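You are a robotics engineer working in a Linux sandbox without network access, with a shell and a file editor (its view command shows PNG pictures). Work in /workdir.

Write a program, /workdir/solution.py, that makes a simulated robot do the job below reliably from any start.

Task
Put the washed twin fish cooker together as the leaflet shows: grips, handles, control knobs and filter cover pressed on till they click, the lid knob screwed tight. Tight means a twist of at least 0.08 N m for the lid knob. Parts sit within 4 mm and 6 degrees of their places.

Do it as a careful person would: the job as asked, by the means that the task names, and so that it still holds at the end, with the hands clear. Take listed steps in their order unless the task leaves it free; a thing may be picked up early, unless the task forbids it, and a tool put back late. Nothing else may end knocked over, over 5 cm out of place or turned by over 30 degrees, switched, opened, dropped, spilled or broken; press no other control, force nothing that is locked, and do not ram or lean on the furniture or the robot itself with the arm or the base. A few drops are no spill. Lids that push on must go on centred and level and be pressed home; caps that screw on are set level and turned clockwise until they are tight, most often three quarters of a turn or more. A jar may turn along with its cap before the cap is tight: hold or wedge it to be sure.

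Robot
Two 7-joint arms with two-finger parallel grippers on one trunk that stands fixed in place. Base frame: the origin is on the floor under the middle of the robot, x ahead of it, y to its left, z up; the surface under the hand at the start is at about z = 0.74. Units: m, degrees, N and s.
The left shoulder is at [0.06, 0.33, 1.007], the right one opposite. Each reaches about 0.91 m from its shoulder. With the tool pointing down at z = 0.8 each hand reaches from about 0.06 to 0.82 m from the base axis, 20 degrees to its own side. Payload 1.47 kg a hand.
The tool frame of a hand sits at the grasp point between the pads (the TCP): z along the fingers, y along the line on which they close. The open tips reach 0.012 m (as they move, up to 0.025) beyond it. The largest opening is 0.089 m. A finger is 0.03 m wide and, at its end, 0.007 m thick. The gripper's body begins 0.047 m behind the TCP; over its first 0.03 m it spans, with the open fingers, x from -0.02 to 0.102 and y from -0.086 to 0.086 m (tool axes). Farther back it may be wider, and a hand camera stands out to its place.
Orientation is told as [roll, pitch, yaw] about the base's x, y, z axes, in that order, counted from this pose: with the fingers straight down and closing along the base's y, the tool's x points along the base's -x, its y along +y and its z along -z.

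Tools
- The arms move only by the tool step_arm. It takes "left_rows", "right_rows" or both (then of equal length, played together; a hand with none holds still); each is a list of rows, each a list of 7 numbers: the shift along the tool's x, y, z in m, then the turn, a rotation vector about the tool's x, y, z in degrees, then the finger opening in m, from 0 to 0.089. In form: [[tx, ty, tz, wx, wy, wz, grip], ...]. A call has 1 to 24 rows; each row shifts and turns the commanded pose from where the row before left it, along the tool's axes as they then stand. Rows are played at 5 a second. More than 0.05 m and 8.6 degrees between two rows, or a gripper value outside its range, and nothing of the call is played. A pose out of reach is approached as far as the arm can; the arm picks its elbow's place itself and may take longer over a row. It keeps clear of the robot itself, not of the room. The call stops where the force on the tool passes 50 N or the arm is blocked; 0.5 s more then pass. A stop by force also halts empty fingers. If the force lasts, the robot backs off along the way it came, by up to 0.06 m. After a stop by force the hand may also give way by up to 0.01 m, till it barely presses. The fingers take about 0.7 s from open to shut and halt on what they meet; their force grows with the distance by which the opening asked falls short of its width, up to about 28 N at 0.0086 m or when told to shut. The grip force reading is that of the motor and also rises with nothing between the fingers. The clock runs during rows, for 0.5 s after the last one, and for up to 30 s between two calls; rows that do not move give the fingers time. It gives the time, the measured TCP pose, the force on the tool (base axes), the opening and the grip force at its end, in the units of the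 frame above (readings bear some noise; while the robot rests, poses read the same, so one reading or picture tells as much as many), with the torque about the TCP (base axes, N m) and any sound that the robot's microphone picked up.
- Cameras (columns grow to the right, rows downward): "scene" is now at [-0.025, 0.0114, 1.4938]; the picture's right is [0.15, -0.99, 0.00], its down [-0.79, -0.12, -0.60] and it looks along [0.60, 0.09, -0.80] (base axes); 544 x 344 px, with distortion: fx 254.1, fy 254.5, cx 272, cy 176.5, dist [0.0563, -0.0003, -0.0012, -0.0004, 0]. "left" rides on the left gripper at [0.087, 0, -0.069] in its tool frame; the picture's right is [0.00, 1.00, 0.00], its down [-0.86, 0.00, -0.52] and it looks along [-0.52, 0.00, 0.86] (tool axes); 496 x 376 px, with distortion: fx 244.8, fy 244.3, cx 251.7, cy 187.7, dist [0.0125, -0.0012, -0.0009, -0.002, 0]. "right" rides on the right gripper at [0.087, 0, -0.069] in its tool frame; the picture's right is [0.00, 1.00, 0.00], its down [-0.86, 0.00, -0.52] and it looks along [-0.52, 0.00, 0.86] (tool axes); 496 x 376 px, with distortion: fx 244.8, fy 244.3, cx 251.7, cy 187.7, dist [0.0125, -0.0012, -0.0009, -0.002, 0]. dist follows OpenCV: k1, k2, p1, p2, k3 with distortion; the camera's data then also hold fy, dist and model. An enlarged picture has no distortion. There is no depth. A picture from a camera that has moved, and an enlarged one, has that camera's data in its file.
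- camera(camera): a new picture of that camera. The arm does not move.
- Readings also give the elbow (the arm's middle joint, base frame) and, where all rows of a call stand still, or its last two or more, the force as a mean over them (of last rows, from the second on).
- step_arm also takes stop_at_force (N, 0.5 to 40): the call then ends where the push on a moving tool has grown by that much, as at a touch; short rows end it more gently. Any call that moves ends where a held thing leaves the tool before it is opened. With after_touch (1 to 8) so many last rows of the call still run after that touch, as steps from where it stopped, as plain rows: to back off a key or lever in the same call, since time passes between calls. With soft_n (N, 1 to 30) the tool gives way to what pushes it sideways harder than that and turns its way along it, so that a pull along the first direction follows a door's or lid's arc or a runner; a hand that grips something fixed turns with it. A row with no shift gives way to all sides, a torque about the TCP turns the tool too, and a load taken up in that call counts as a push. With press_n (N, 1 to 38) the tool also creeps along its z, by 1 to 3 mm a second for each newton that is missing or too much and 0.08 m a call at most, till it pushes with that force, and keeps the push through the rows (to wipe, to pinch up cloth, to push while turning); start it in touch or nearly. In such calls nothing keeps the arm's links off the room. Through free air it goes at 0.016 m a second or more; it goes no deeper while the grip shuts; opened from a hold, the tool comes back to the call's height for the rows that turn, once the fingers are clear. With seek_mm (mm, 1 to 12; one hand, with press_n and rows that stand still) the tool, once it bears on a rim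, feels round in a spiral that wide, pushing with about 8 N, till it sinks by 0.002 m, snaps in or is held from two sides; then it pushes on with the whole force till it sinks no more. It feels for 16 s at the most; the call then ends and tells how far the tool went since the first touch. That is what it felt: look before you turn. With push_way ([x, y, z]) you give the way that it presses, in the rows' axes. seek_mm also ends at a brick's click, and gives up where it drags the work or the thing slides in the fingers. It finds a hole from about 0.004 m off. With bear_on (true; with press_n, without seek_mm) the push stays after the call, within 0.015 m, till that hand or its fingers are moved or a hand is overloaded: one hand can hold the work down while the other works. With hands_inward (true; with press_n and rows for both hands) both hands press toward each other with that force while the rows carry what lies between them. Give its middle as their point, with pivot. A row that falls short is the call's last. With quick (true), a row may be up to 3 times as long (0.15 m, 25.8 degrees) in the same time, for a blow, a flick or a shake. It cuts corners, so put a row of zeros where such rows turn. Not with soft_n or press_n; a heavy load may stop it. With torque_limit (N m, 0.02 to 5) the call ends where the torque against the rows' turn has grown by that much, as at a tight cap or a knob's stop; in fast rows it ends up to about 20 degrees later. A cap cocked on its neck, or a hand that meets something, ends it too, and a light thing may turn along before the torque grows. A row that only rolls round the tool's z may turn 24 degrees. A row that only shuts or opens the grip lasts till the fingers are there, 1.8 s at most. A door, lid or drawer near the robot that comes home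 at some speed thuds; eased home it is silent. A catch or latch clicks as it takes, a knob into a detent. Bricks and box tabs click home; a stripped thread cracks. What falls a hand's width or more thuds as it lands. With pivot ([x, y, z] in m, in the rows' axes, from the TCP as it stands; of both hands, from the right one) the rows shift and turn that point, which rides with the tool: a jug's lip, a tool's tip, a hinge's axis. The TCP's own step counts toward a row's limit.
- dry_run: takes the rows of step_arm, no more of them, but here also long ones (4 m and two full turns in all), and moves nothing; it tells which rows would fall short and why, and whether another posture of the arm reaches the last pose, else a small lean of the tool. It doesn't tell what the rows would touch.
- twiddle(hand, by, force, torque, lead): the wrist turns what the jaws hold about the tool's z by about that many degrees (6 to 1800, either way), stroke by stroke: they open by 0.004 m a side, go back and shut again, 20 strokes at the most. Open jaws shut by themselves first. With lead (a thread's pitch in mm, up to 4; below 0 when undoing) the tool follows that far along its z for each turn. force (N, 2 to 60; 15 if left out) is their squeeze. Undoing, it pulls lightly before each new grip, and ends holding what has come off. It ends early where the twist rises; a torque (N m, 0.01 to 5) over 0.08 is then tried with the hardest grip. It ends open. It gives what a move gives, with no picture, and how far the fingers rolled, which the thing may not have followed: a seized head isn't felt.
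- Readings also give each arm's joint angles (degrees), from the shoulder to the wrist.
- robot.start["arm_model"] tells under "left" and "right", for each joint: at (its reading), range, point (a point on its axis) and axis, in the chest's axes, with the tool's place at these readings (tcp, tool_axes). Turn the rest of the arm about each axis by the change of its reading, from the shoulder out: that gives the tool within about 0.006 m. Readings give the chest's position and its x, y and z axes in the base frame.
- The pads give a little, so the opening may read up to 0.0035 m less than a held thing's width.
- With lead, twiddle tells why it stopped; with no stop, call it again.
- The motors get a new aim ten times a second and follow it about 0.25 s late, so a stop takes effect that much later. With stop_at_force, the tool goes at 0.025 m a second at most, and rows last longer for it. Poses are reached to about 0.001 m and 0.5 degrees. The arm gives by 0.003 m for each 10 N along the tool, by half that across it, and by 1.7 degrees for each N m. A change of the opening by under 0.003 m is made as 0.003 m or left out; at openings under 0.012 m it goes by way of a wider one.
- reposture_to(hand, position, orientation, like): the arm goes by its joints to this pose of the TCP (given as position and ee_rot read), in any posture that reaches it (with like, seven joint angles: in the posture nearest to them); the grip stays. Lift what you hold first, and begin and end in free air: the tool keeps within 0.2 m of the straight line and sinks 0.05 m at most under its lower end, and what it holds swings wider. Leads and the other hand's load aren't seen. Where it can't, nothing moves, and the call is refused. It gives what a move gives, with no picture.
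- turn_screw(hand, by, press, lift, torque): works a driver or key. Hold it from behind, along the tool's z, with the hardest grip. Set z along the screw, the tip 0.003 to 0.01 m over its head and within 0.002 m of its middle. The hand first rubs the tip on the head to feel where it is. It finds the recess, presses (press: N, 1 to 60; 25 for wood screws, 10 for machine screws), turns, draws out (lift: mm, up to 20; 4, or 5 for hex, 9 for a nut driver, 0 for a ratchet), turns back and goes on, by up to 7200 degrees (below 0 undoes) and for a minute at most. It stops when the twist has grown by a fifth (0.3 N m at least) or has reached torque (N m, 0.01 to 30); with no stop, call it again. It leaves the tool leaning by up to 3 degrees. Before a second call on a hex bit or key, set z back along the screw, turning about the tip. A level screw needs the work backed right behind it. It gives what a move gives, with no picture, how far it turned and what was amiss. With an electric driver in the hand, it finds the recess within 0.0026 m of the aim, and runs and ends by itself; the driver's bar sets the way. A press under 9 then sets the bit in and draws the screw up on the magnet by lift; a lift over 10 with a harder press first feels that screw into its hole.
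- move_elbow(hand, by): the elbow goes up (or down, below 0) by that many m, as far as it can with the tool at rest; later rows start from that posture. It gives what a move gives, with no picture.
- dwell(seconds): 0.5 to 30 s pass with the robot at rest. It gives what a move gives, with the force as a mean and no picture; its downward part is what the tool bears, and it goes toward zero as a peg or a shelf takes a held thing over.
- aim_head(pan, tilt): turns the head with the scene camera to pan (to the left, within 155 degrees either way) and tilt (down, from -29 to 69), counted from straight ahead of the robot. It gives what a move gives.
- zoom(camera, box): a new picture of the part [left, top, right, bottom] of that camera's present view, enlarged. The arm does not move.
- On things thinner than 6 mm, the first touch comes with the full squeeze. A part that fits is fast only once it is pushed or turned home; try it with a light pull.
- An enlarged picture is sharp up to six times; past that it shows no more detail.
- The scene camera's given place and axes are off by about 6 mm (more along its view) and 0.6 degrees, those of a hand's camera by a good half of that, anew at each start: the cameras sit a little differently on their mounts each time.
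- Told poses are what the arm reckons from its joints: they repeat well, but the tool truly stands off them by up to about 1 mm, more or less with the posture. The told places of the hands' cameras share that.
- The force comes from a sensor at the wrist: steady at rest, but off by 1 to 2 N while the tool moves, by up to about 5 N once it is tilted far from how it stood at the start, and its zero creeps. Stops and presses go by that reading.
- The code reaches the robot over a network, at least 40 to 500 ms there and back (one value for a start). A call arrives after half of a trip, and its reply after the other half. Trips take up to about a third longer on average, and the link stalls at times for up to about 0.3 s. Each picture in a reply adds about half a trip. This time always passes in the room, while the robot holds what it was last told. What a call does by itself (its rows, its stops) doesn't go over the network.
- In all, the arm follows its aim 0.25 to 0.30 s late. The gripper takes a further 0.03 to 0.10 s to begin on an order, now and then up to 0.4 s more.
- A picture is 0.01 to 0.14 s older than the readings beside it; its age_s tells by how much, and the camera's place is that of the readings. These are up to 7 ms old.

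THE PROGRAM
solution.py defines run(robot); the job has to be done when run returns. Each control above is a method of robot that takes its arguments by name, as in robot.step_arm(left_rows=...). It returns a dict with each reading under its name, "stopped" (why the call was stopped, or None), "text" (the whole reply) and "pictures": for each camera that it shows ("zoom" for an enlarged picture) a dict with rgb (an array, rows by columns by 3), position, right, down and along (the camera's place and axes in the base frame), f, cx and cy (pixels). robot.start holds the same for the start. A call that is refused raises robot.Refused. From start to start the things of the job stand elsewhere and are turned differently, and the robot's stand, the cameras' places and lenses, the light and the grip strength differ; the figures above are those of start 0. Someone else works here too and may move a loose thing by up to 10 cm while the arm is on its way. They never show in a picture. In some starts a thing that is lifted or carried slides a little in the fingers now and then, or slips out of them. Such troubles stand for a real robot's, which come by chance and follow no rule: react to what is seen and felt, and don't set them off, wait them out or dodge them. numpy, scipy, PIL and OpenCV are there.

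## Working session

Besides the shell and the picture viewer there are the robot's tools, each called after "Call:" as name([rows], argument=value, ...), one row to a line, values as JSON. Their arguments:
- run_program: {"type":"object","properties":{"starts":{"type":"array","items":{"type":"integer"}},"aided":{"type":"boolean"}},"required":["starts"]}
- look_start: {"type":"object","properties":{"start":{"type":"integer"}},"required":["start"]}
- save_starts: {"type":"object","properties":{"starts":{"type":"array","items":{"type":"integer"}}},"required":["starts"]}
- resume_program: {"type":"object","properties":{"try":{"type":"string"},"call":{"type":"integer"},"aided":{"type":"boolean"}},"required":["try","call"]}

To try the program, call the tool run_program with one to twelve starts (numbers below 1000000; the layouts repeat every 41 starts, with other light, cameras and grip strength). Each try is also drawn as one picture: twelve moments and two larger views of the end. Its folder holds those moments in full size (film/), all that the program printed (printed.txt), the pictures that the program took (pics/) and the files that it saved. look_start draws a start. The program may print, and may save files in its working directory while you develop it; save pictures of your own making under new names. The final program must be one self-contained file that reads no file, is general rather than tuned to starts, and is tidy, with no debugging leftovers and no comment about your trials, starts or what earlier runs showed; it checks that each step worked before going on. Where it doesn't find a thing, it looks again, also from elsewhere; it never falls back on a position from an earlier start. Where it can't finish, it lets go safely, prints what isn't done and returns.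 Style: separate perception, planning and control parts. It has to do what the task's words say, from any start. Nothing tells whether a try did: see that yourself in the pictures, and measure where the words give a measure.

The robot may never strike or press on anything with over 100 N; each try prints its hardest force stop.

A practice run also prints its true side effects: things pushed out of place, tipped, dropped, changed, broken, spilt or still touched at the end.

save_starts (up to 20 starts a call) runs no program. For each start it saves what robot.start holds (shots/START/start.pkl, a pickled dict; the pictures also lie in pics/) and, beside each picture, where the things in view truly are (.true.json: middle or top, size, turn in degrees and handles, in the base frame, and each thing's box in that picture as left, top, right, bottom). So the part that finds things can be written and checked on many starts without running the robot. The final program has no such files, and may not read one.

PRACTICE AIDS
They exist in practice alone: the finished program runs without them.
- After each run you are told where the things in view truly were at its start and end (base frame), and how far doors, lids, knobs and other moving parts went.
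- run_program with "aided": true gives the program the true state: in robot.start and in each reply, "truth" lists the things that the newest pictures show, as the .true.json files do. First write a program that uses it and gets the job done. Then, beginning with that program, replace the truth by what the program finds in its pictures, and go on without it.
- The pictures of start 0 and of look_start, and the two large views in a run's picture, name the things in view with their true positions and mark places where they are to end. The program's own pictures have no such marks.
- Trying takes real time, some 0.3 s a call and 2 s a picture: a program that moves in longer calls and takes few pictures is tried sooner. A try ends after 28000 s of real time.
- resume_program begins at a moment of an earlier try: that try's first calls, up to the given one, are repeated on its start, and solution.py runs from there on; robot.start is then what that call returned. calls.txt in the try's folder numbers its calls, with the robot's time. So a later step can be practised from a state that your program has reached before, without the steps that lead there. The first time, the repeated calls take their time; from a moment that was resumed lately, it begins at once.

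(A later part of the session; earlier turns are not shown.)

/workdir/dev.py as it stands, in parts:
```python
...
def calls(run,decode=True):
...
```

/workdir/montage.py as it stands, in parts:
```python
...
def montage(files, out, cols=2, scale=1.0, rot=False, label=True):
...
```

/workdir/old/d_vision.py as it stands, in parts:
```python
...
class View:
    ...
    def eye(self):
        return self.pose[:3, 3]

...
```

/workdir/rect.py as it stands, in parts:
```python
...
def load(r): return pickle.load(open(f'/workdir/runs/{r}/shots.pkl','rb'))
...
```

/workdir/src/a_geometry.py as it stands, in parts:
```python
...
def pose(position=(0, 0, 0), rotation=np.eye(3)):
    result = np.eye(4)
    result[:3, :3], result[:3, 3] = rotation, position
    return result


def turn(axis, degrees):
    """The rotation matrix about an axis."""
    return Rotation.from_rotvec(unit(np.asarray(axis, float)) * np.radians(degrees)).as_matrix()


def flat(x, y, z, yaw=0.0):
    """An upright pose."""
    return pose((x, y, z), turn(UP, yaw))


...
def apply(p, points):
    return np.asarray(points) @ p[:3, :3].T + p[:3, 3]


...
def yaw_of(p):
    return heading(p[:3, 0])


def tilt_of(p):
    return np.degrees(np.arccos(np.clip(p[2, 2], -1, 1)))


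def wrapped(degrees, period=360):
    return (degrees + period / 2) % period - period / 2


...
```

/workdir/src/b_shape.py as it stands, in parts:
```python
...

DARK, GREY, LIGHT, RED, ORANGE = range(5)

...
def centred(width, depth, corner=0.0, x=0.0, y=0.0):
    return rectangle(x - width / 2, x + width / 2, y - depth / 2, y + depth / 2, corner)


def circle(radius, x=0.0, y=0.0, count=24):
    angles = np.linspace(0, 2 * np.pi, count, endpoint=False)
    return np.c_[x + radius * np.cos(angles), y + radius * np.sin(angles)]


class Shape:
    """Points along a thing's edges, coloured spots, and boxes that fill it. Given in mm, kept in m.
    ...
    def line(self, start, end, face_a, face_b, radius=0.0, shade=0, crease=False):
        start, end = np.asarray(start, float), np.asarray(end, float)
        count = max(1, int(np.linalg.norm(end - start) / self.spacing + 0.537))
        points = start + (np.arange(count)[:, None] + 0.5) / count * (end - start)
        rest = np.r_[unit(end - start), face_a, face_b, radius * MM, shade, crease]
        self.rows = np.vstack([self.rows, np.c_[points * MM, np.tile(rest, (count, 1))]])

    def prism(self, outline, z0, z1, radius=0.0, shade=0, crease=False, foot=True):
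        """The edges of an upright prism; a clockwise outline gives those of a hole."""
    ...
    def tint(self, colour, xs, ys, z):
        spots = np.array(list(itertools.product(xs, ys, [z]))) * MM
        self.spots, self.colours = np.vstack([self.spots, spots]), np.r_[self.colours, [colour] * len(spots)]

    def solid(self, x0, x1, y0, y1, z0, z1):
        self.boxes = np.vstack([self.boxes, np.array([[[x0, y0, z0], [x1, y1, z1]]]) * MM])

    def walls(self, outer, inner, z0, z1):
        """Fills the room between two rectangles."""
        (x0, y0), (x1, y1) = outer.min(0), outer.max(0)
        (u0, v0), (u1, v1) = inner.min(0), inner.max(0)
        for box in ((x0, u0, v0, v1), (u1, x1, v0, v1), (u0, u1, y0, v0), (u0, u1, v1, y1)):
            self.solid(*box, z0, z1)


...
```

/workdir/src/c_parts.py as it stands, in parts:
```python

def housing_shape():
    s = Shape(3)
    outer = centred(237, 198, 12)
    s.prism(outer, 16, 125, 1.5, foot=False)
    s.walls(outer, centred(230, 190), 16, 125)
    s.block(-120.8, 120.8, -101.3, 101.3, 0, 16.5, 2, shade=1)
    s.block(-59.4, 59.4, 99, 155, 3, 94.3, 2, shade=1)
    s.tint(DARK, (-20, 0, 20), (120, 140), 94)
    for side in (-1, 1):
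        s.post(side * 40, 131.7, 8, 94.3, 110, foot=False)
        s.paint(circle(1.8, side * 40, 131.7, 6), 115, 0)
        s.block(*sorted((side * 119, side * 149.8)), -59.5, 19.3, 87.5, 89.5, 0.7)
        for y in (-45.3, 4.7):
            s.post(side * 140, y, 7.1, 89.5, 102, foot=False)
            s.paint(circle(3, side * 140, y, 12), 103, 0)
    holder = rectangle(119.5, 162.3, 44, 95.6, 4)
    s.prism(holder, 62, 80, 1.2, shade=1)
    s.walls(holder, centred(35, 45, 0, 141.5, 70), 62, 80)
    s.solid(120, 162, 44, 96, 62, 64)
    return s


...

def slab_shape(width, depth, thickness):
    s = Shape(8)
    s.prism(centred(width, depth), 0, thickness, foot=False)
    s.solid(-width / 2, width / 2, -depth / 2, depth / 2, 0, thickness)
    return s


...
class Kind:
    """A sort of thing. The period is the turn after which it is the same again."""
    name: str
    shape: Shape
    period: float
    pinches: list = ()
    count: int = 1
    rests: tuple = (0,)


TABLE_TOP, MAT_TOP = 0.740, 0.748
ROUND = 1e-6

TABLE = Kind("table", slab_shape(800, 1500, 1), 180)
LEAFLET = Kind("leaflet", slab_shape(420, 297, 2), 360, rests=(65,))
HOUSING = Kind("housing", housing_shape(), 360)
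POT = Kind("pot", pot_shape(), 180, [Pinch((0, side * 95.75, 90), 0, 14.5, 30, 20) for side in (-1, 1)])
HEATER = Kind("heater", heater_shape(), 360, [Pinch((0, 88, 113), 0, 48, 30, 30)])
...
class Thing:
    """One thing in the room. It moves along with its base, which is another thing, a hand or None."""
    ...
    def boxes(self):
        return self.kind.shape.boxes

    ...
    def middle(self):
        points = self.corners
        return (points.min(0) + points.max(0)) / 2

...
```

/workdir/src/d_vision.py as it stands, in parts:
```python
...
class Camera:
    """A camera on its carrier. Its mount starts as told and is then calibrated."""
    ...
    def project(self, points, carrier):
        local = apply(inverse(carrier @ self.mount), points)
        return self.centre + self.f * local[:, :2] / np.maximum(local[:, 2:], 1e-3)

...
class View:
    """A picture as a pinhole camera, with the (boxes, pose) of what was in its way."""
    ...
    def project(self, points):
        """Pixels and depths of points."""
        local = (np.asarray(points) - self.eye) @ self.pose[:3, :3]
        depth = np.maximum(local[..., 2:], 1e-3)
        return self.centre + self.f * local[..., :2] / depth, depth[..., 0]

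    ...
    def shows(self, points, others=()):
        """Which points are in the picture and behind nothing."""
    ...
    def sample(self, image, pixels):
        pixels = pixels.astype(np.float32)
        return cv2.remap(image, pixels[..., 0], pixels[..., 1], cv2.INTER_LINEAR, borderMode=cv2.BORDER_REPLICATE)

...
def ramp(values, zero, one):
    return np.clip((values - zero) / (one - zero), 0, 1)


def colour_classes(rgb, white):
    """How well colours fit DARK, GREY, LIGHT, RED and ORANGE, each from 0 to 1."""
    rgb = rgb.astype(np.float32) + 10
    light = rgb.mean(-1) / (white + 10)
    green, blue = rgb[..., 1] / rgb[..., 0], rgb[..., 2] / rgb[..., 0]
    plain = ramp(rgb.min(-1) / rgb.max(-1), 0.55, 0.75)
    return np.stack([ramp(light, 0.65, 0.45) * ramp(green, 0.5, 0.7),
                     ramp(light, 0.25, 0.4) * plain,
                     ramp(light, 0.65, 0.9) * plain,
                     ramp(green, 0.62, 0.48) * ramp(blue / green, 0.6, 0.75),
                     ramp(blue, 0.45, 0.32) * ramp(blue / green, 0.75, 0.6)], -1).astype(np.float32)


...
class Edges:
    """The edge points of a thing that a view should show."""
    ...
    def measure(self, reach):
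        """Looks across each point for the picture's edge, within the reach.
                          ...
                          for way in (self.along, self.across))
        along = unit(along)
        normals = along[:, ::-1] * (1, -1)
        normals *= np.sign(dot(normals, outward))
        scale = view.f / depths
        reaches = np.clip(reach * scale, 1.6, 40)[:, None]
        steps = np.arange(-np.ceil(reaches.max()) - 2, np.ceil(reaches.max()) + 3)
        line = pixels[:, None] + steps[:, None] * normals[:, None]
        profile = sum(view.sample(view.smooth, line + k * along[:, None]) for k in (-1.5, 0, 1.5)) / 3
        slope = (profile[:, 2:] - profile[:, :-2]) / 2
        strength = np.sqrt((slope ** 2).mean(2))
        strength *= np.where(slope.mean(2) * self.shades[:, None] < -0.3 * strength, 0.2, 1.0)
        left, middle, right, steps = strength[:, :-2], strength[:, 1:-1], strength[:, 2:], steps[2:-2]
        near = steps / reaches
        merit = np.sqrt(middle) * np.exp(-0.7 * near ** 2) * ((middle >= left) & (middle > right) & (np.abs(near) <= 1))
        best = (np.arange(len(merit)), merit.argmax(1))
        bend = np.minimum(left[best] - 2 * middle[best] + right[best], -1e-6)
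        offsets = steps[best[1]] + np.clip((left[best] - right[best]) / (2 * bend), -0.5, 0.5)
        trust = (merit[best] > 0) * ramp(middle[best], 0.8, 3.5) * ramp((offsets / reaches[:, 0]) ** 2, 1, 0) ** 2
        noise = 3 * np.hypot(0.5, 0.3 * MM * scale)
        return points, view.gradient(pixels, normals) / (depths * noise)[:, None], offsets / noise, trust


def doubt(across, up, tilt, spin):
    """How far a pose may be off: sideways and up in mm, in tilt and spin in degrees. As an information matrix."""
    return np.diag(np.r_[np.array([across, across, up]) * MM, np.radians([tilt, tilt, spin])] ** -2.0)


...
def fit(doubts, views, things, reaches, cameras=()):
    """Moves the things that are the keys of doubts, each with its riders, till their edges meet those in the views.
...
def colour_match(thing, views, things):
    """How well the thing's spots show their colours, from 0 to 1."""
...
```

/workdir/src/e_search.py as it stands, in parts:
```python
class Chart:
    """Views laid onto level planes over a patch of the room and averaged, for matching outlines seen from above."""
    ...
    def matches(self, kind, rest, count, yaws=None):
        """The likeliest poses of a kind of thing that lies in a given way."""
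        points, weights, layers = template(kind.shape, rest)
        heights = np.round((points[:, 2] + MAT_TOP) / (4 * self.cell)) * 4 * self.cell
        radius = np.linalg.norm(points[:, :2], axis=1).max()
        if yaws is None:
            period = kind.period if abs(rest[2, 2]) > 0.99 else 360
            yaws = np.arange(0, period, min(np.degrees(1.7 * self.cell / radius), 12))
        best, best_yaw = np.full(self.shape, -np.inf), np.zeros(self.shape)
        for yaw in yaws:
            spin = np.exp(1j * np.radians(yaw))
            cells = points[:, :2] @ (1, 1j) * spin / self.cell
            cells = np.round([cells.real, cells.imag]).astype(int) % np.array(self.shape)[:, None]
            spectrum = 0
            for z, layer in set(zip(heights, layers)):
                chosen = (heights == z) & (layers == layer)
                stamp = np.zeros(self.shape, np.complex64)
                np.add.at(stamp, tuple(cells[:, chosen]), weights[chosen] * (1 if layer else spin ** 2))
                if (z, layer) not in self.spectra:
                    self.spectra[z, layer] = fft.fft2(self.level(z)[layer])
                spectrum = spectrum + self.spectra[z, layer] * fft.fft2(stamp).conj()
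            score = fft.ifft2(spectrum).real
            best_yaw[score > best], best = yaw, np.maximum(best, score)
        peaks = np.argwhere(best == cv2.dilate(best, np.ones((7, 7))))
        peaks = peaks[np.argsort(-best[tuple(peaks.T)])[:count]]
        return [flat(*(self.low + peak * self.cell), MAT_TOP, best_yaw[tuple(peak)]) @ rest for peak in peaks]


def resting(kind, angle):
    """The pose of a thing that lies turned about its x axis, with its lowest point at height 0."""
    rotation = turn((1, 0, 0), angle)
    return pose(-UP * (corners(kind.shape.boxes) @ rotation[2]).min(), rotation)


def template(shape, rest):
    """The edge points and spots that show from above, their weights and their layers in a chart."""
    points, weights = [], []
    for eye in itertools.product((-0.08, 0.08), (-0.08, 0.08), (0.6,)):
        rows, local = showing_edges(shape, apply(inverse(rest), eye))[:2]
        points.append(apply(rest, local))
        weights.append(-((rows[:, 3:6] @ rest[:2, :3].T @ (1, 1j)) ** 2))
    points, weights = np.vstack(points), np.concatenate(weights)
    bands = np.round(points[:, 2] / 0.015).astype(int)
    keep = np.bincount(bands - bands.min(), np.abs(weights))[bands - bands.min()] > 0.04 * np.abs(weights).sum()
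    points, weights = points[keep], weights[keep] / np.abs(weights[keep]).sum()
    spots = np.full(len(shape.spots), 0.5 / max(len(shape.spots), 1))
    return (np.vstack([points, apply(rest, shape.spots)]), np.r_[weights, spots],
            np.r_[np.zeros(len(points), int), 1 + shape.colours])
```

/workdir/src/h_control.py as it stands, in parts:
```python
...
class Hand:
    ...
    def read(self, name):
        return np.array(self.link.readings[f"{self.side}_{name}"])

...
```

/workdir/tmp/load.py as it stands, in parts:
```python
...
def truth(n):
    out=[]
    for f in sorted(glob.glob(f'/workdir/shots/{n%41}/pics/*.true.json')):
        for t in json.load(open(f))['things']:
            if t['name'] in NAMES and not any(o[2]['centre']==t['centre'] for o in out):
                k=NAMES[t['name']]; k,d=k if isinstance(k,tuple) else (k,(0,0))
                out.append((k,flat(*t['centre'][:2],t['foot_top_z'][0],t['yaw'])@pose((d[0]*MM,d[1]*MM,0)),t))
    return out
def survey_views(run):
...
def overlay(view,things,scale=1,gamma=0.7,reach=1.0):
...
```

```bash
cd /workdir && cat >> src/e_search.py <<'E'


def best_views(thing, views, count):
    """The views that show the thing largest, one for each place of a camera."""
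    def size(view):
        return view.shows(thing.corners).mean() * view.f / np.linalg.norm(thing.middle - view.eye)
    chosen = []
    for view in sorted(views, key=size, reverse=True):
        if len(chosen) < count and size(view) > 0 and all(np.linalg.norm(view.eye - v.eye) > 0.01 for v in chosen):
            chosen.append(view)
    return chosen


def sightings(kind, chart, things, count):
    """Things of a kind where the chart suggests them, fitted to its views: (score, thing), the best first."""
    result, size = [], np.ptp(kind.shape.boxes[..., :2])
    for angle in kind.rests:
        for place in chart.matches(kind, resting(kind, angle), count + kind.count):
            thing = Thing(kind, place)
            views = best_views(thing, chart.views, 3)
            support = fit({thing: doubt(6, 6, np.degrees(0.008 / size), 8)}, views, things, (8, *WIDE[:-1]))[thing]
            result.append((support * (0.3 + 0.7 * colour_match(thing, views, things)), thing))
    return sorted(result, key=lambda sighting: -sighting[0])
E
cat > tmp/t2.py <<'E'
exec(open('/workdir/tmp/load.py').read())
import pickle
for n in map(int,sys.argv[1:]):
    V,sc,cams=survey_views(f'020_start{n}' if n<10 else '019_start12')
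    V=V[:12] if n<10 else V
    t0=time.time()
    ch=Chart([v for v in V if v.tag[1]=='camera'],(0.1,-0.65),(1.0,1.05),3*MM); ch.views_all=V
    TR=truth(n); things=[]; line=[]
    for kind in PARTS:
        res=[]
        for angle in kind.rests:
            size=np.ptp(kind.shape.boxes[...,:2])
            for rank,place in enumerate(ch.matches(kind,resting(kind,angle),3+kind.count)):
                thing=Thing(kind,place); views=best_views(thing,V,3)
                s=fit({thing:doubt(6,6,np.degrees(0.008/size),8)},views,things,(8,*WIDE[:-1]))[thing]; c=colour_match(thing,views,things)
                res.append((s*(0.3+0.7*c),thing,s,c,rank,angle))
        res.sort(key=lambda r:-r[0]); got=[]; nxt=0
        for r in res:
            if any(np.linalg.norm(r[1].middle-g[1].middle)<0.03 for g in got): continue
            if len(got)<kind.count: got.append(r); things.append(r[1])
            else: nxt=r[0]; break
        for r in got:
            e=[(np.linalg.norm((r[1].pose-p)[:2,3])*1e3,wrapped(yaw_of(r[1].pose)-yaw_of(p),kind.period)) for k,p,t in TR if k is kind]
            e=min(e) if e else (np.nan,np.nan)
            line.append(f'{kind.name[:8]}:{r[2]:.2f},{r[3]:.1f}/{nxt:.2f} r{r[4]} e{e[0]:.0f},{e[1]:.0f}'+(f' t{tilt_of(r[1].pose):.0f}' if tilt_of(r[1].pose)>6 else ''))
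    print(n,'%.0fs'%(time.time()-t0),' | '.join(line))
    montage.montage([overlay(v,things) for v in V if v.tag[1]=='camera'],f'/workdir/tmp/s{n}.png',3)
E
python tmp/t2.py 12 7
```

```text
12 12s housing:0.65,0.9/0.24 r0 e3,0 | pot:0.74,0.5/0.00 r0 e3,0 | heater:0.72,1.0/0.14 r0 e3,1 | lid:0.86,1.0/0.58 r0 e4,0 | guard:0.55,1.0/0.21 r0 e6,0 | basket:0.63,1.0/0.32 r0 e5,1 | basket:0.40,1.0/0.32 r1 e14,180 | handle:0.94,1.0/0.49 r0 e4,0 | handle:0.92,1.0/0.49 r1 e5,0 | filter c:0.97,1.0/0.34 r0 enan,nan | side gri:0.91,1.0/0.34 r0 e3,-0 | side gri:0.90,1.0/0.34 r1 e2,1 | drip cup:0.54,0.7/0.16 r0 e3,-1 | charcoal:0.85,1.0/0.54 r0 e5,-0 | grease f:0.82,1.0/0.57 r0 e5,0 t9 | red knob:0.90,1.0/0.16 r0 e3,-5 | white kn:0.83,0.5/0.47 r1 e103,69 | lid knob:0.82,1.0/0.37 r0 enan,nan
7 11s housing:0.43,1.0/0.23 r1 e3,0 | pot:0.73,0.8/0.00 r0 e3,0 | heater:0.71,0.8/0.14 r0 e4,0 | lid:0.81,1.0/0.55 r0 e4,-0 | guard:0.56,1.0/0.26 r0 e4,0 | basket:0.46,1.0/0.39 r4 e212,-76 | basket:0.40,1.0/0.39 r1 e230,115 t8 | handle:0.91,1.0/0.20 r1 e6,0 | handle:0.72,0.9/0.20 r0 e6,0 t9 | filter c:0.91,1.0/0.23 r0 e5,0 | side gri:0.96,1.0/0.73 r0 e3,-0 | side gri:0.78,1.0/0.73 r4 e88,59 | drip cup:0.72,0.8/0.15 r0 e6,0 t15 | charcoal:0.75,1.0/0.59 r0 e5,0 | grease f:0.87,1.0/0.38 r0 e4,-1 t7 | red knob:0.92,1.0/0.37 r0 e3,1 | white kn:0.88,0.5/0.28 r0 enan,nan | lid knob:0.65,1.0/0.35 r0 enan,nan t60
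```

View /workdir/tmp/s7.png

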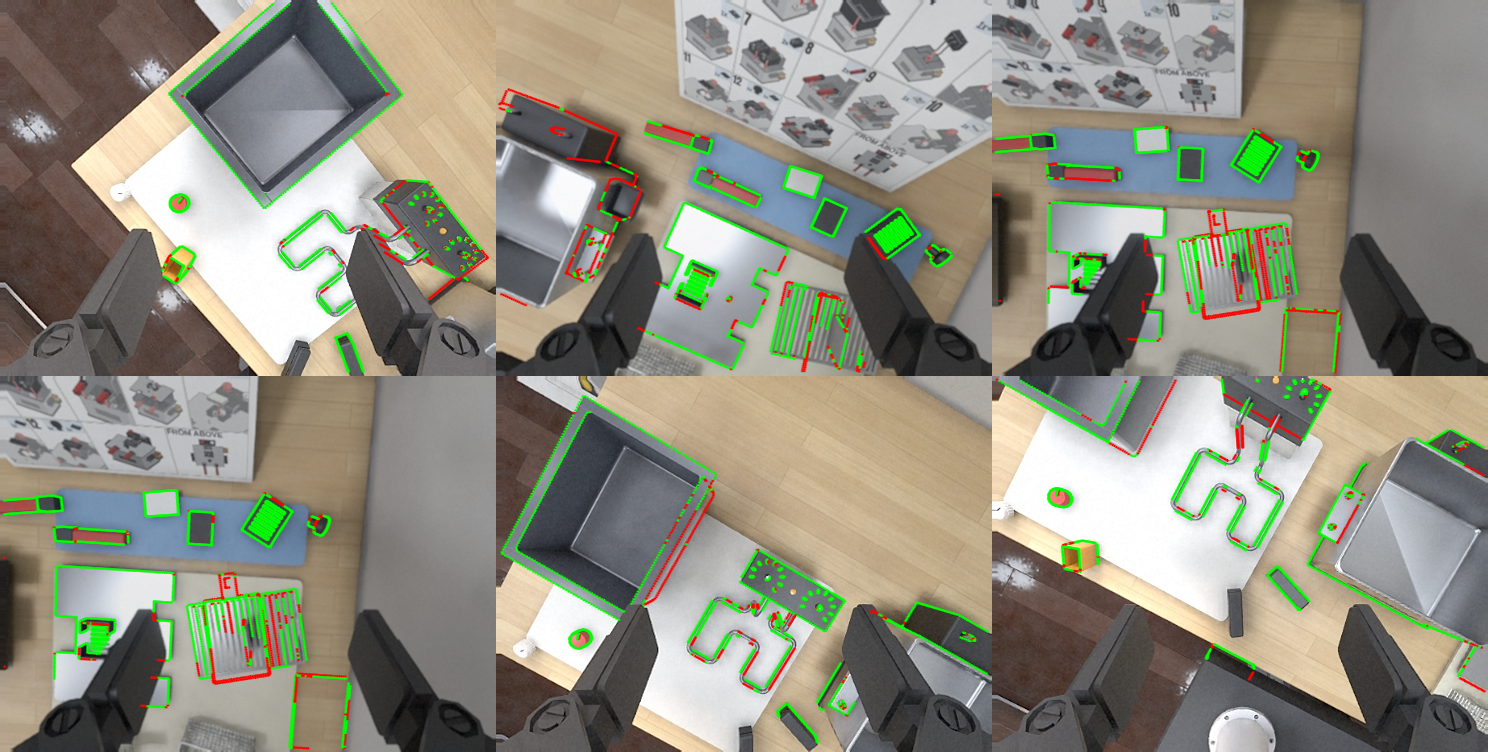

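```bash
cd /workdir && python - <<'E'
import json,glob,collections
S=collections.defaultdict(list)
for n in range(20):
    for f in glob.glob(f'shots/{n}/pics/*.true.json'):
        for t in json.load(open(f))['things']:
            if 'board' in t['name'] or 'mat' in t['name'] or 'block' in t['name']: S[t['name']].append((n,t['size'],t['centre'],t['yaw']))
for k,v in S.items(): print(k,sorted(set((a,tuple(b),tuple(c),d) for a,b,c,d in v)))
E
cat > tmp/t3.py <<'E'
exec(open('/workdir/tmp/load.py').read())
import pickle
ims=[]
for n in (0,1,3,6,9,14,17,19):
    st=pickle.load(open(f'/workdir/shots/{n}/start.pkl','rb')); p=st['pictures']['scene']; v=View(p,Camera(p,np.eye(4)),np.eye(4))
    X,Y=np.meshgrid(np.arange(1.1,0.1,-0.0025),np.arange(1.1,-0.7,-0.0025),indexing='ij')
    im=v.sample(v.rgb,v.project(np.dstack([X,Y,X*0+0.748]))[0])[...,::-1].copy()
    for x in np.arange(0.2,1.1,0.1):
        for y in np.arange(-0.6,1.1,0.1): cv2.circle(im,(int(round((1.1-y)/0.0025)),int(round((1.1-x)/0.0025))),1,(0,0,255),-1)
    ims.append(im)
montage.montage(ims[:6],'/workdir/tmp/m.png',2)
E
python tmp/t3.py
```

```text
(no output)
```

View /workdir/tmp/m.png

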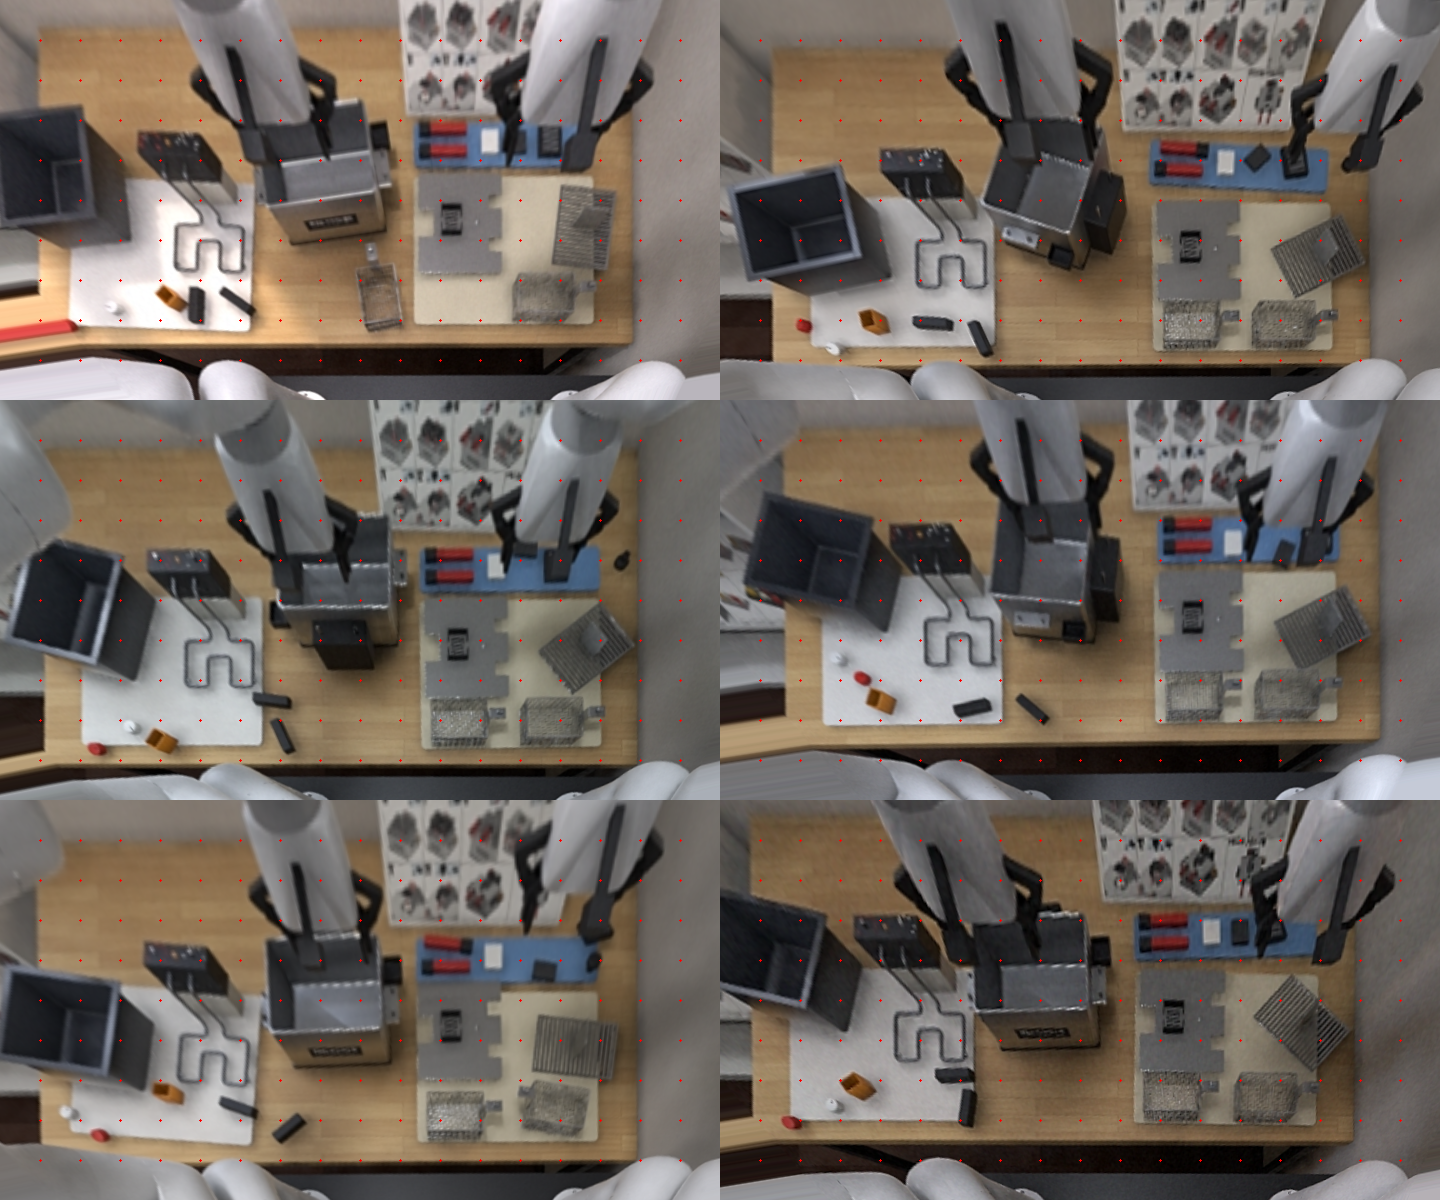

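```bash
cd /workdir && python - <<'E'
s=open('src/e_search.py').read()
s=s.replace('''        heights = np.round((points[:, 2] + MAT_TOP) / (4 * self.cell)) * 4 * self.cell
''','''        heights = MAT_TOP + np.round((points[:, 2] + kind.floor - MAT_TOP) / (8 * MM)) * 8 * MM
''')
s=s.replace("peak * self.cell), MAT_TOP, best_yaw","peak * self.cell), kind.floor, best_yaw")
open('src/e_search.py','w').write(s)
s=open('src/c_parts.py').read()
s=s.replace('''TABLE_TOP, MAT_TOP = 0.740, 0.748
ROUND = 1e-6

TABLE = Kind("table", slab_shape(800, 1500, 1), 180)
LEAFLET = Kind("leaflet", slab_shape(420, 297, 2), 360, rests=(65,))
''','''TABLE = Kind("table", slab_shape(800, 1500, 30), 180, floor=TABLE_TOP - 30 * MM)
WIDE_MAT = Kind("wide mat", slab_shape(370, 450, 8), 180, count=2, floor=TABLE_TOP)
NARROW_MAT = Kind("narrow mat", slab_shape(110, 440, 8), 180, floor=TABLE_TOP)
LEAFLET = Kind("leaflet", slab_shape(460, 297, 2), 360, rests=(65,), floor=TABLE_TOP)
''')
s=s.replace('''    rests: tuple = (0,)
''','''    rests: tuple = (0,)
    floor: float = MAT_TOP
''')
s=s.replace('''

def housing_shape''','''

TABLE_TOP, MAT_TOP = 0.740, 0.748
ROUND = 1e-6


def housing_shape''',1)
s=s.replace('''    s.prism(outer, 16, 125, 1.5, foot=False)
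    s.walls(outer, centred(230, 190), 16, 125)''','''    s.prism(outer, 16, 125, 1.5, foot=False, crease=True)
    s.walls(outer, centred(230, 190), 16, 125)''')
open('src/c_parts.py','w').write(s)
E
cat > tmp/t3.py <<'E'
exec(open('/workdir/tmp/load.py').read())
from scipy.optimize import least_squares
# leaflet corners picked from the zoomed scene views of run 021 and hand views
V,sc,cams=survey_views('019_start12')
C=dev.calls('021_start12'); p=C[7][2]['pictures']['zoom']; z=View(p,Camera(p,np.eye(4)),np.eye(4))
ims=[cv2.resize(z.rgb[...,::-1],None,fx=1.5,fy=1.5)]+[cv2.resize(v.rgb[...,::-1],None,fx=1.4,fy=1.4) for v in V if v.tag==('right','camera')]
montage.montage(ims,'/workdir/tmp/m.png',2)
E
python tmp/t3.py
```

```text
(no output)
```

View /workdir/tmp/m.png

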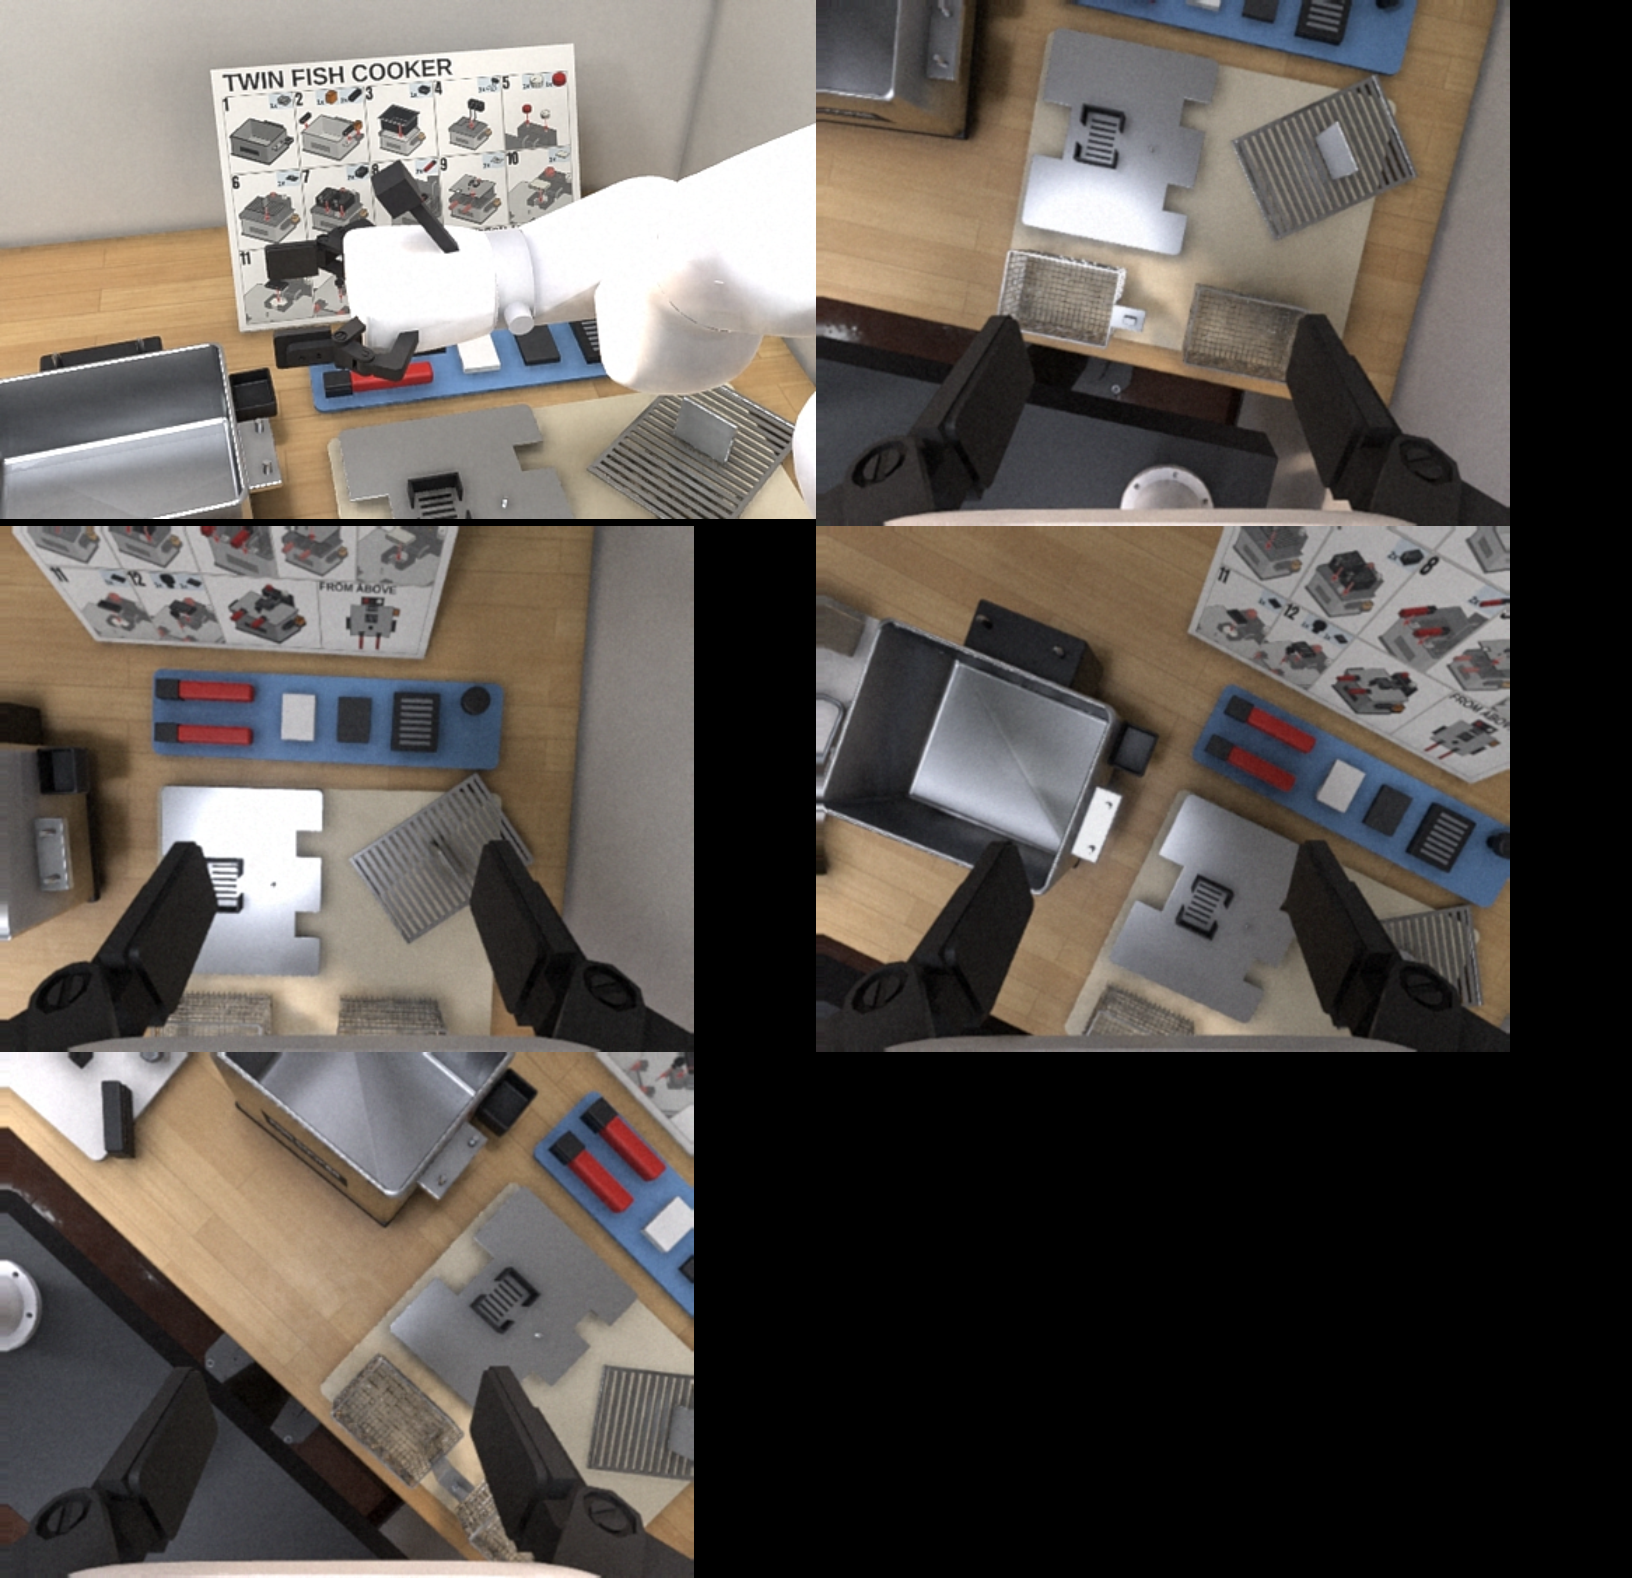

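```bash
cd /workdir && cat >> tmp/t3.py <<'E'
R=[v for v in V if v.tag==('right','camera')]
def lev(v,px,z):
    r=np.r_[(np.array(px)-v.centre)/v.f,1]@v.pose[:3,:3].T; return v.eye+r*(z-v.eye[2])/r[2]
obs=[(R[1],(97/1.4,114/1.4),(-1,0)),(R[1],(424/1.4,132/1.4),(1,0)),(z,(211/1.5,70/1.5),(-1,1)),(z,(573/1.5,43/1.5),(1,1)),(z,(240/1.5,331/1.5),(-1,0)),(R[2],((1188-816)/1.4,(632-526)/1.4),(-1,0)),(R[2],((1470-816)/1.4,(782-526)/1.4),(1,0)),(R[1],(13/1.4,0),(-1,None)),(R[1],(459/1.4,0),(1,None))]
def res(x):
    P=flat(x[0],x[1],0.741,x[2])@pose(rotation=turn((1,0,0),x[3])); o=[]; k=6
    for v,px,(a,b) in obs:
        if b is None: b=x[k]; k+=1
        o+=list((v.project(apply(P,[a*x[4]/2,b*x[5],0]))[0]+0.5-px)*np.linalg.norm(v.eye-P[:3,3])/v.f*1e3)
    return o
r=least_squares(res,[0.8,-0.1,-90,65,0.42,0.3,0.4,0.4]); print(r.x.round(3),r.fun.round(0))
for a,b in (((153,670-526),(502,685-526)),((153,670-526),(153,754-526))): print('blue',np.linalg.norm(lev(R[1],np.array(a)/1.4,.748)-lev(R[1],np.array(b)/1.4,.748)))
E
python tmp/t3.py
cat > tmp/t4.py <<'E'
exec(open('/workdir/tmp/load.py').read())
for n in (0,3,5):
    V,sc,cams=survey_views(f'020_start{n}'); V=V[:12]
    F=[v for v in V if v.tag[1]=='camera']
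    ch=Chart(F+[sc],(0,-0.8),(1.2,1.2),5*MM)
    for kind in (WIDE_MAT,NARROW_MAT):
        for p in ch.matches(kind,np.eye(4),kind.count):
            t=Thing(kind,p); s=fit({t:doubt(10,0.3,0.05,3)},F,[],(10,8,6,4,3,2))[t]
            out=[]
            for ax in(0,1):
                for sg in(-1,1):
                    o=[]
                    for v in F:
                        e=Edges(t,v,[])
                        if len(e.local)<3: continue
                        P,g,off,tr=e.measure(0.012); m=(e.across[:,ax]*sg>0.3)&(tr>0.3)
                        o+=list((off/np.abs(g@t.pose[:3,ax]+1e-9))[m]*1e3)
                    out.append(np.median(o) if o else np.nan)
            print(n,kind.name,t.pose[:3,3].round(3),round(yaw_of(t.pose),1),round(s,2),np.round(out,1))
E
python tmp/t4.py
```

```text
[  0.829  -0.174 -90.493  59.022   0.42    0.298   0.425   0.498] [-1. -0. -0.  1. -0.  1. -2. -0.  1. -2.  2. -0.  2.  2. -1.  1. -1. -0.]
blue 0.4424000991106953
blue 0.10602559636838399
0 wide mat [ 0.471 -0.165  0.74 ] 0.4 0.78 [-0.1  nan -0.3 -0.1]
0 wide mat [ 0.456 -0.304  0.74 ] 89.8 0.49 [-0.4  0.2 -0.   nan]
0 narrow mat [ 0.737 -0.168  0.74 ] 0.2 0.81 [-0.9 -0.3 -0.3 -0.9]
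3 wide mat [ 0.42  -0.173  0.74 ] 1.0 0.29 [ nan  nan -0.1  7.1]
3 wide mat [ 0.37  -0.167  0.74 ] -1.1 0.34 [nan nan 0.2 3.9]
3 narrow mat [ 0.681 -0.17   0.74 ] 0.5 0.81 [-0.7  0.5 -0.1 -0. ]
5 wide mat [ 0.41  -0.317  0.74 ] 90.1 0.31 [-0.2  1.   nan  nan]
5 wide mat [ 0.41  -0.146  0.74 ] 90.9 0.26 [0.4 0.7 nan nan]
5 narrow mat [ 0.69  -0.171  0.74 ] 0.1 0.7 [-0.1 -1.8  0.9 -0.4]
```

```bash
cd /workdir && python - <<'E'
s=open('src/c_parts.py').read()
s=s.replace('''def slab_shape(width, depth, thickness):
    s = Shape(8)
    s.prism(centred(width, depth), 0, thickness, foot=False)
    s.solid(-width / 2, width / 2, -depth / 2, depth / 2, 0, thickness)
''','''def slab_shape(width, depth, thickness, colour):
    s = Shape(8)
    s.prism(centred(width, depth), 0, thickness, foot=False)
    s.solid(-width / 2, width / 2, -depth / 2, depth / 2, 0, thickness)
    xs, ys = np.linspace(12 - width / 2, width / 2 - 12, 12), np.linspace(12 - depth / 2, depth / 2 - 12, 12)
    s.tint(colour, xs, ys[[0, -1]], thickness)
    s.tint(colour, xs[[0, -1]], ys, thickness)
''')
s=s.replace("slab_shape(800, 1500, 30)","slab_shape(800, 1500, 30, WOOD)").replace("slab_shape(370, 450, 8)","slab_shape(370, 450, 8, LIGHT)").replace("slab_shape(110, 440, 8)","slab_shape(109, 439, 8, BLUE)").replace("slab_shape(460, 297, 2), 360, rests=(65,)","slab_shape(420, 297, 2, LIGHT), 360, rests=(60,)")
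open('src/c_parts.py','w').write(s)
s=open('src/b_shape.py').read()
s=s.replace("DARK, GREY, LIGHT, RED, ORANGE = range(5)","DARK, GREY, LIGHT, RED, ORANGE, BLUE, WOOD = range(7)")
open('src/b_shape.py','w').write(s)
s=open('src/d_vision.py').read()
s=s.replace('"""How well colours fit DARK, GREY, LIGHT, RED and ORANGE, each from 0 to 1."""','"""How well colours fit each of the named ones, from 0 to 1."""')
s=s.replace('''ramp(blue / green, 0.75, 0.6)], -1)''','''ramp(blue / green, 0.75, 0.6),
                     ramp(blue, 1.2, 1.45),
                     ramp(blue, 0.78, 0.68) * ramp(green, 0.6, 0.7)], -1)''')
open('src/d_vision.py','w').write(s)
s=open('tmp/t4.py').read()
s=s.replace("ch.matches(kind,np.eye(4),kind.count)","ch.matches(kind,np.eye(4),kind.count,np.arange(-8,9,2))")
open('tmp/t4.py','w').write(s)
E
python tmp/t4.py
cat > tmp/t5.py <<'E'
exec(open('/workdir/tmp/load.py').read())
import pickle
for n in range(20):
    st=pickle.load(open(f'/workdir/shots/{n}/start.pkl','rb')); p=st['pictures']['scene']; v=View(p,Camera(p,np.eye(4)),np.eye(4))
    t0=time.time(); ch=Chart([v],(0,-1.0),(1.4,1.4),6*MM); out=[]
    for kind,yaws,d in ((TABLE,np.arange(-6,6.1,0.75),doubt(20,0.1,0.01,1)),(LEAFLET,np.arange(-120,-59,3),doubt(20,0.5,1.5,4))):
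        best=None
        for pl in ch.matches(kind,resting(kind,kind.rests[0]),3,yaws):
            t=Thing(kind,pl); s=fit({t:d},[v],[],(15,12,10,8,6,6))[t]; c=colour_match(t,[v],[])
            if best is None or s*(0.3+0.7*c)>best[0]: best=(s*(0.3+0.7*c),t,s,c)
        t=best[1]; P=t.corners
        out.append(f'{kind.name} x{P[:,0].min():.3f} y{P[:,1].min():.3f} yaw{yaw_of(t.pose):.1f} tilt{tilt_of(t.pose):.0f} s{best[2]:.2f} c{best[3]:.2f}')
    print(n,*out,'%.1fs'%(time.time()-t0))
E
python tmp/t5.py
```

```text
0 wide mat [ 0.471 -0.165  0.74 ] 0.4 0.78 [-0.   nan -0.4  0. ]
0 wide mat [0.464 0.685 0.741] -2.2 0.6 [0.4 1.9 1.  1.7]
0 narrow mat [ 0.737 -0.168  0.74 ] 0.3 0.81 [-0.  -0.1 -0.2 -1.1]
3 wide mat [ 0.42  -0.166  0.74 ] 0.7 0.75 [ nan  nan -0.1  0. ]
3 wide mat [0.425 0.675 0.739] 0.1 0.49 [-1.6 -1.3 -0.4 -2.4]
3 narrow mat [ 0.681 -0.17   0.74 ] 0.5 0.79 [-0.2  1.   0.   0.1]
5 wide mat [ 0.42  -0.185  0.74 ] 0.7 0.44 [nan nan 0.7 0.2]
5 wide mat [0.43  0.708 0.74 ] 5.8 0.52 [ 0.  -1.4  0.2  1.6]
5 narrow mat [ 0.69  -0.172  0.74 ] 0.1 0.82 [ 0.3 -1.4  1.3  0.1]
0 table x0.242 y-0.491 yaw0.1 tilt0 s0.55 c0.68 leaflet x0.245 y0.030 yaw-90.0 tilt60 s0.66 c0.33 0.5s
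1 table x0.187 y-0.531 yaw0.4 tilt0 s0.46 c0.60 leaflet x0.189 y-0.004 yaw-89.4 tilt61 s0.58 c0.42 0.4s
2 table x0.239 y-0.501 yaw0.5 tilt0 s0.54 c0.67 leaflet x0.239 y0.027 yaw-89.3 tilt60 s0.62 c0.51 0.5s
3 table x0.188 y-0.501 yaw-0.3 tilt0 s0.51 c0.73 leaflet x0.192 y0.025 yaw-90.0 tilt60 s0.64 c0.53 0.5s
4 table x0.189 y-0.492 yaw0.4 tilt0 s0.47 c0.56 leaflet x0.199 y-0.200 yaw-89.7 tilt60 s0.61 c0.30 0.4s
5 table x0.170 y-0.514 yaw0.8 tilt0 s0.46 c0.66 leaflet x0.185 y0.007 yaw-89.8 tilt61 s0.64 c0.45 0.4s
6 table x0.243 y-0.556 yaw0.4 tilt0 s0.51 c0.68 leaflet x0.246 y-0.011 yaw-89.2 tilt60 s0.57 c0.40 0.5s
7 table x0.197 y-0.509 yaw-0.6 tilt0 s0.49 c0.54 leaflet x0.199 y-0.165 yaw-90.6 tilt60 s0.57 c0.19 0.6s
8 table x0.195 y-0.547 yaw0.4 tilt0 s0.40 c0.55 leaflet x0.198 y-0.011 yaw-89.7 tilt60 s0.51 c0.38 0.4s
9 table x0.196 y-0.503 yaw-0.5 tilt0 s0.40 c0.60 leaflet x0.196 y0.029 yaw-89.6 tilt60 s0.67 c0.34 0.4s
10 table x0.205 y-0.604 yaw-0.0 tilt0 s0.42 c0.56 leaflet x0.202 y-0.068 yaw-90.2 tilt60 s0.55 c0.28 0.4s
11 table x0.178 y-0.477 yaw-0.5 tilt0 s0.42 c0.55 leaflet x0.191 y0.040 yaw-90.4 tilt60 s0.66 c0.50 0.4s
12 table x0.244 y-0.590 yaw-0.0 tilt0 s0.47 c0.40 leaflet x0.241 y0.029 yaw-90.3 tilt61 s0.64 c0.50 0.4s
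13 table x0.191 y-0.535 yaw-0.2 tilt0 s0.53 c0.63 leaflet x0.189 y-0.012 yaw-90.4 tilt61 s0.55 c0.28 0.4s
14 table x0.245 y-0.494 yaw0.3 tilt0 s0.26 c0.68 leaflet x0.253 y0.039 yaw-90.0 tilt60 s0.69 c0.35 0.4s
15 table x0.194 y-0.511 yaw0.0 tilt0 s0.35 c0.47 leaflet x0.201 y-0.008 yaw-90.3 tilt60 s0.59 c0.30 0.4s
16 table x0.226 y-0.499 yaw0.2 tilt0 s0.59 c0.66 leaflet x0.228 y0.034 yaw-89.6 tilt60 s0.64 c0.35 0.6s
17 table x0.240 y-0.598 yaw-0.3 tilt0 s0.39 c0.56 leaflet x0.244 y0.049 yaw-90.5 tilt61 s0.63 c0.21 0.4s
18 table x0.191 y-0.514 yaw-1.0 tilt0 s0.40 c0.62 leaflet x0.195 y0.028 yaw-90.0 tilt60 s0.71 c0.46 0.4s
19 table x0.194 y-0.507 yaw-0.2 tilt0 s0.53 c0.64 leaflet x0.193 y0.026 yaw-90.1 tilt60 s0.68 c0.47 0.6s
```

```bash
cd /workdir && python - <<'E'
s=open('src/d_vision.py').read()
s=s.replace('''        profile = sum(view.sample(view.smooth, line + k * along[:, None]) for k in (-1.5, 0, 1.5)) / 3
        slope = (profile[:, 2:] - profile[:, :-2]) / 2
        strength = np.sqrt((slope ** 2).mean(2))
''','''        before, on, after = (view.sample(view.smooth, line + k * along[:, None]) for k in (-1.5, 0, 1.5))
        profile = (before + on + after) / 3
        slope, askew = (profile[:, 2:] - profile[:, :-2]) / 2, (after - before)[:, 1:-1] / 3
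        strength = np.sqrt((slope ** 2).mean(2))
        straight = ramp(np.sqrt((askew ** 2).mean(2)) / (strength + 1e-3), 0.8, 0.35)[:, 1:-1]
''')
s=s.replace('''        merit = np.sqrt(middle) * np.exp(-0.7 * near ** 2) * ((middle >= left) & (middle > right) & (np.abs(near) <= 1))
''','''        merit = np.sqrt(middle) * np.exp(-0.7 * near ** 2) * straight
        merit *= (middle >= left) & (middle > right) & (np.abs(near) <= 1)
''')
s=s.replace('''        trust = (merit[best] > 0) * ramp(middle[best], 0.8, 3.5) * ramp((offsets / reaches[:, 0]) ** 2, 1, 0) ** 2
''','''        trust = (merit[best] > 0) * straight[best] * ramp(middle[best], 0.8, 3.5)
        trust *= ramp((offsets / reaches[:, 0]) ** 2, 1, 0) ** 2
''')
open('src/d_vision.py','w').write(s)
s=open('src/e_search.py').read()
s=s.replace("> 0.04 * np.abs(weights).sum()","> 0.015 * np.abs(weights).sum()")
open('src/e_search.py','w').write(s)
E
python tmp/t2.py 12; python tmp/t5.py | head -4
```

```text
12 15s housing:0.61,0.9/0.24 r0 e3,0 | pot:0.72,0.5/0.00 r0 e3,0 | heater:0.69,1.0/0.15 r0 e3,1 | lid:0.82,1.0/0.57 r0 e4,0 | guard:0.52,1.0/0.19 r0 e6,0 | basket:0.56,1.0/0.27 r0 e5,0 | basket:0.33,1.0/0.27 r1 e14,-180 | handle:0.89,1.0/0.46 r0 e4,0 | handle:0.87,1.0/0.46 r1 e5,0 | filter c:0.92,1.0/0.31 r0 enan,nan | side gri:0.89,1.0/0.51 r0 e3,-0 | side gri:0.85,1.0/0.51 r1 e2,1 | drip cup:0.53,0.7/0.14 r0 e2,-2 | charcoal:0.82,1.0/0.64 r0 e5,0 | grease f:0.79,1.0/0.50 r0 e5,0 t9 | red knob:0.88,1.0/0.22 r0 e3,-5 | white kn:0.80,0.5/0.42 r0 e103,65 | lid knob:0.80,1.0/0.28 r0 enan,nan
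0 table x0.242 y-0.491 yaw0.1 tilt0 s0.48 c0.68 leaflet x0.244 y0.022 yaw-90.0 tilt60 s0.60 c0.31 0.5s
1 table x0.187 y-0.530 yaw0.2 tilt0 s0.39 c0.55 leaflet x0.191 y-0.005 yaw-89.9 tilt60 s0.53 c0.46 0.5s
2 table x0.239 y-0.501 yaw0.5 tilt0 s0.47 c0.67 leaflet x0.239 y0.009 yaw-89.1 tilt61 s0.52 c0.38 0.5s
3 table x0.188 y-0.501 yaw-0.3 tilt0 s0.46 c0.73 leaflet x0.192 y0.031 yaw-90.0 tilt60 s0.57 c0.46 0.5s
```

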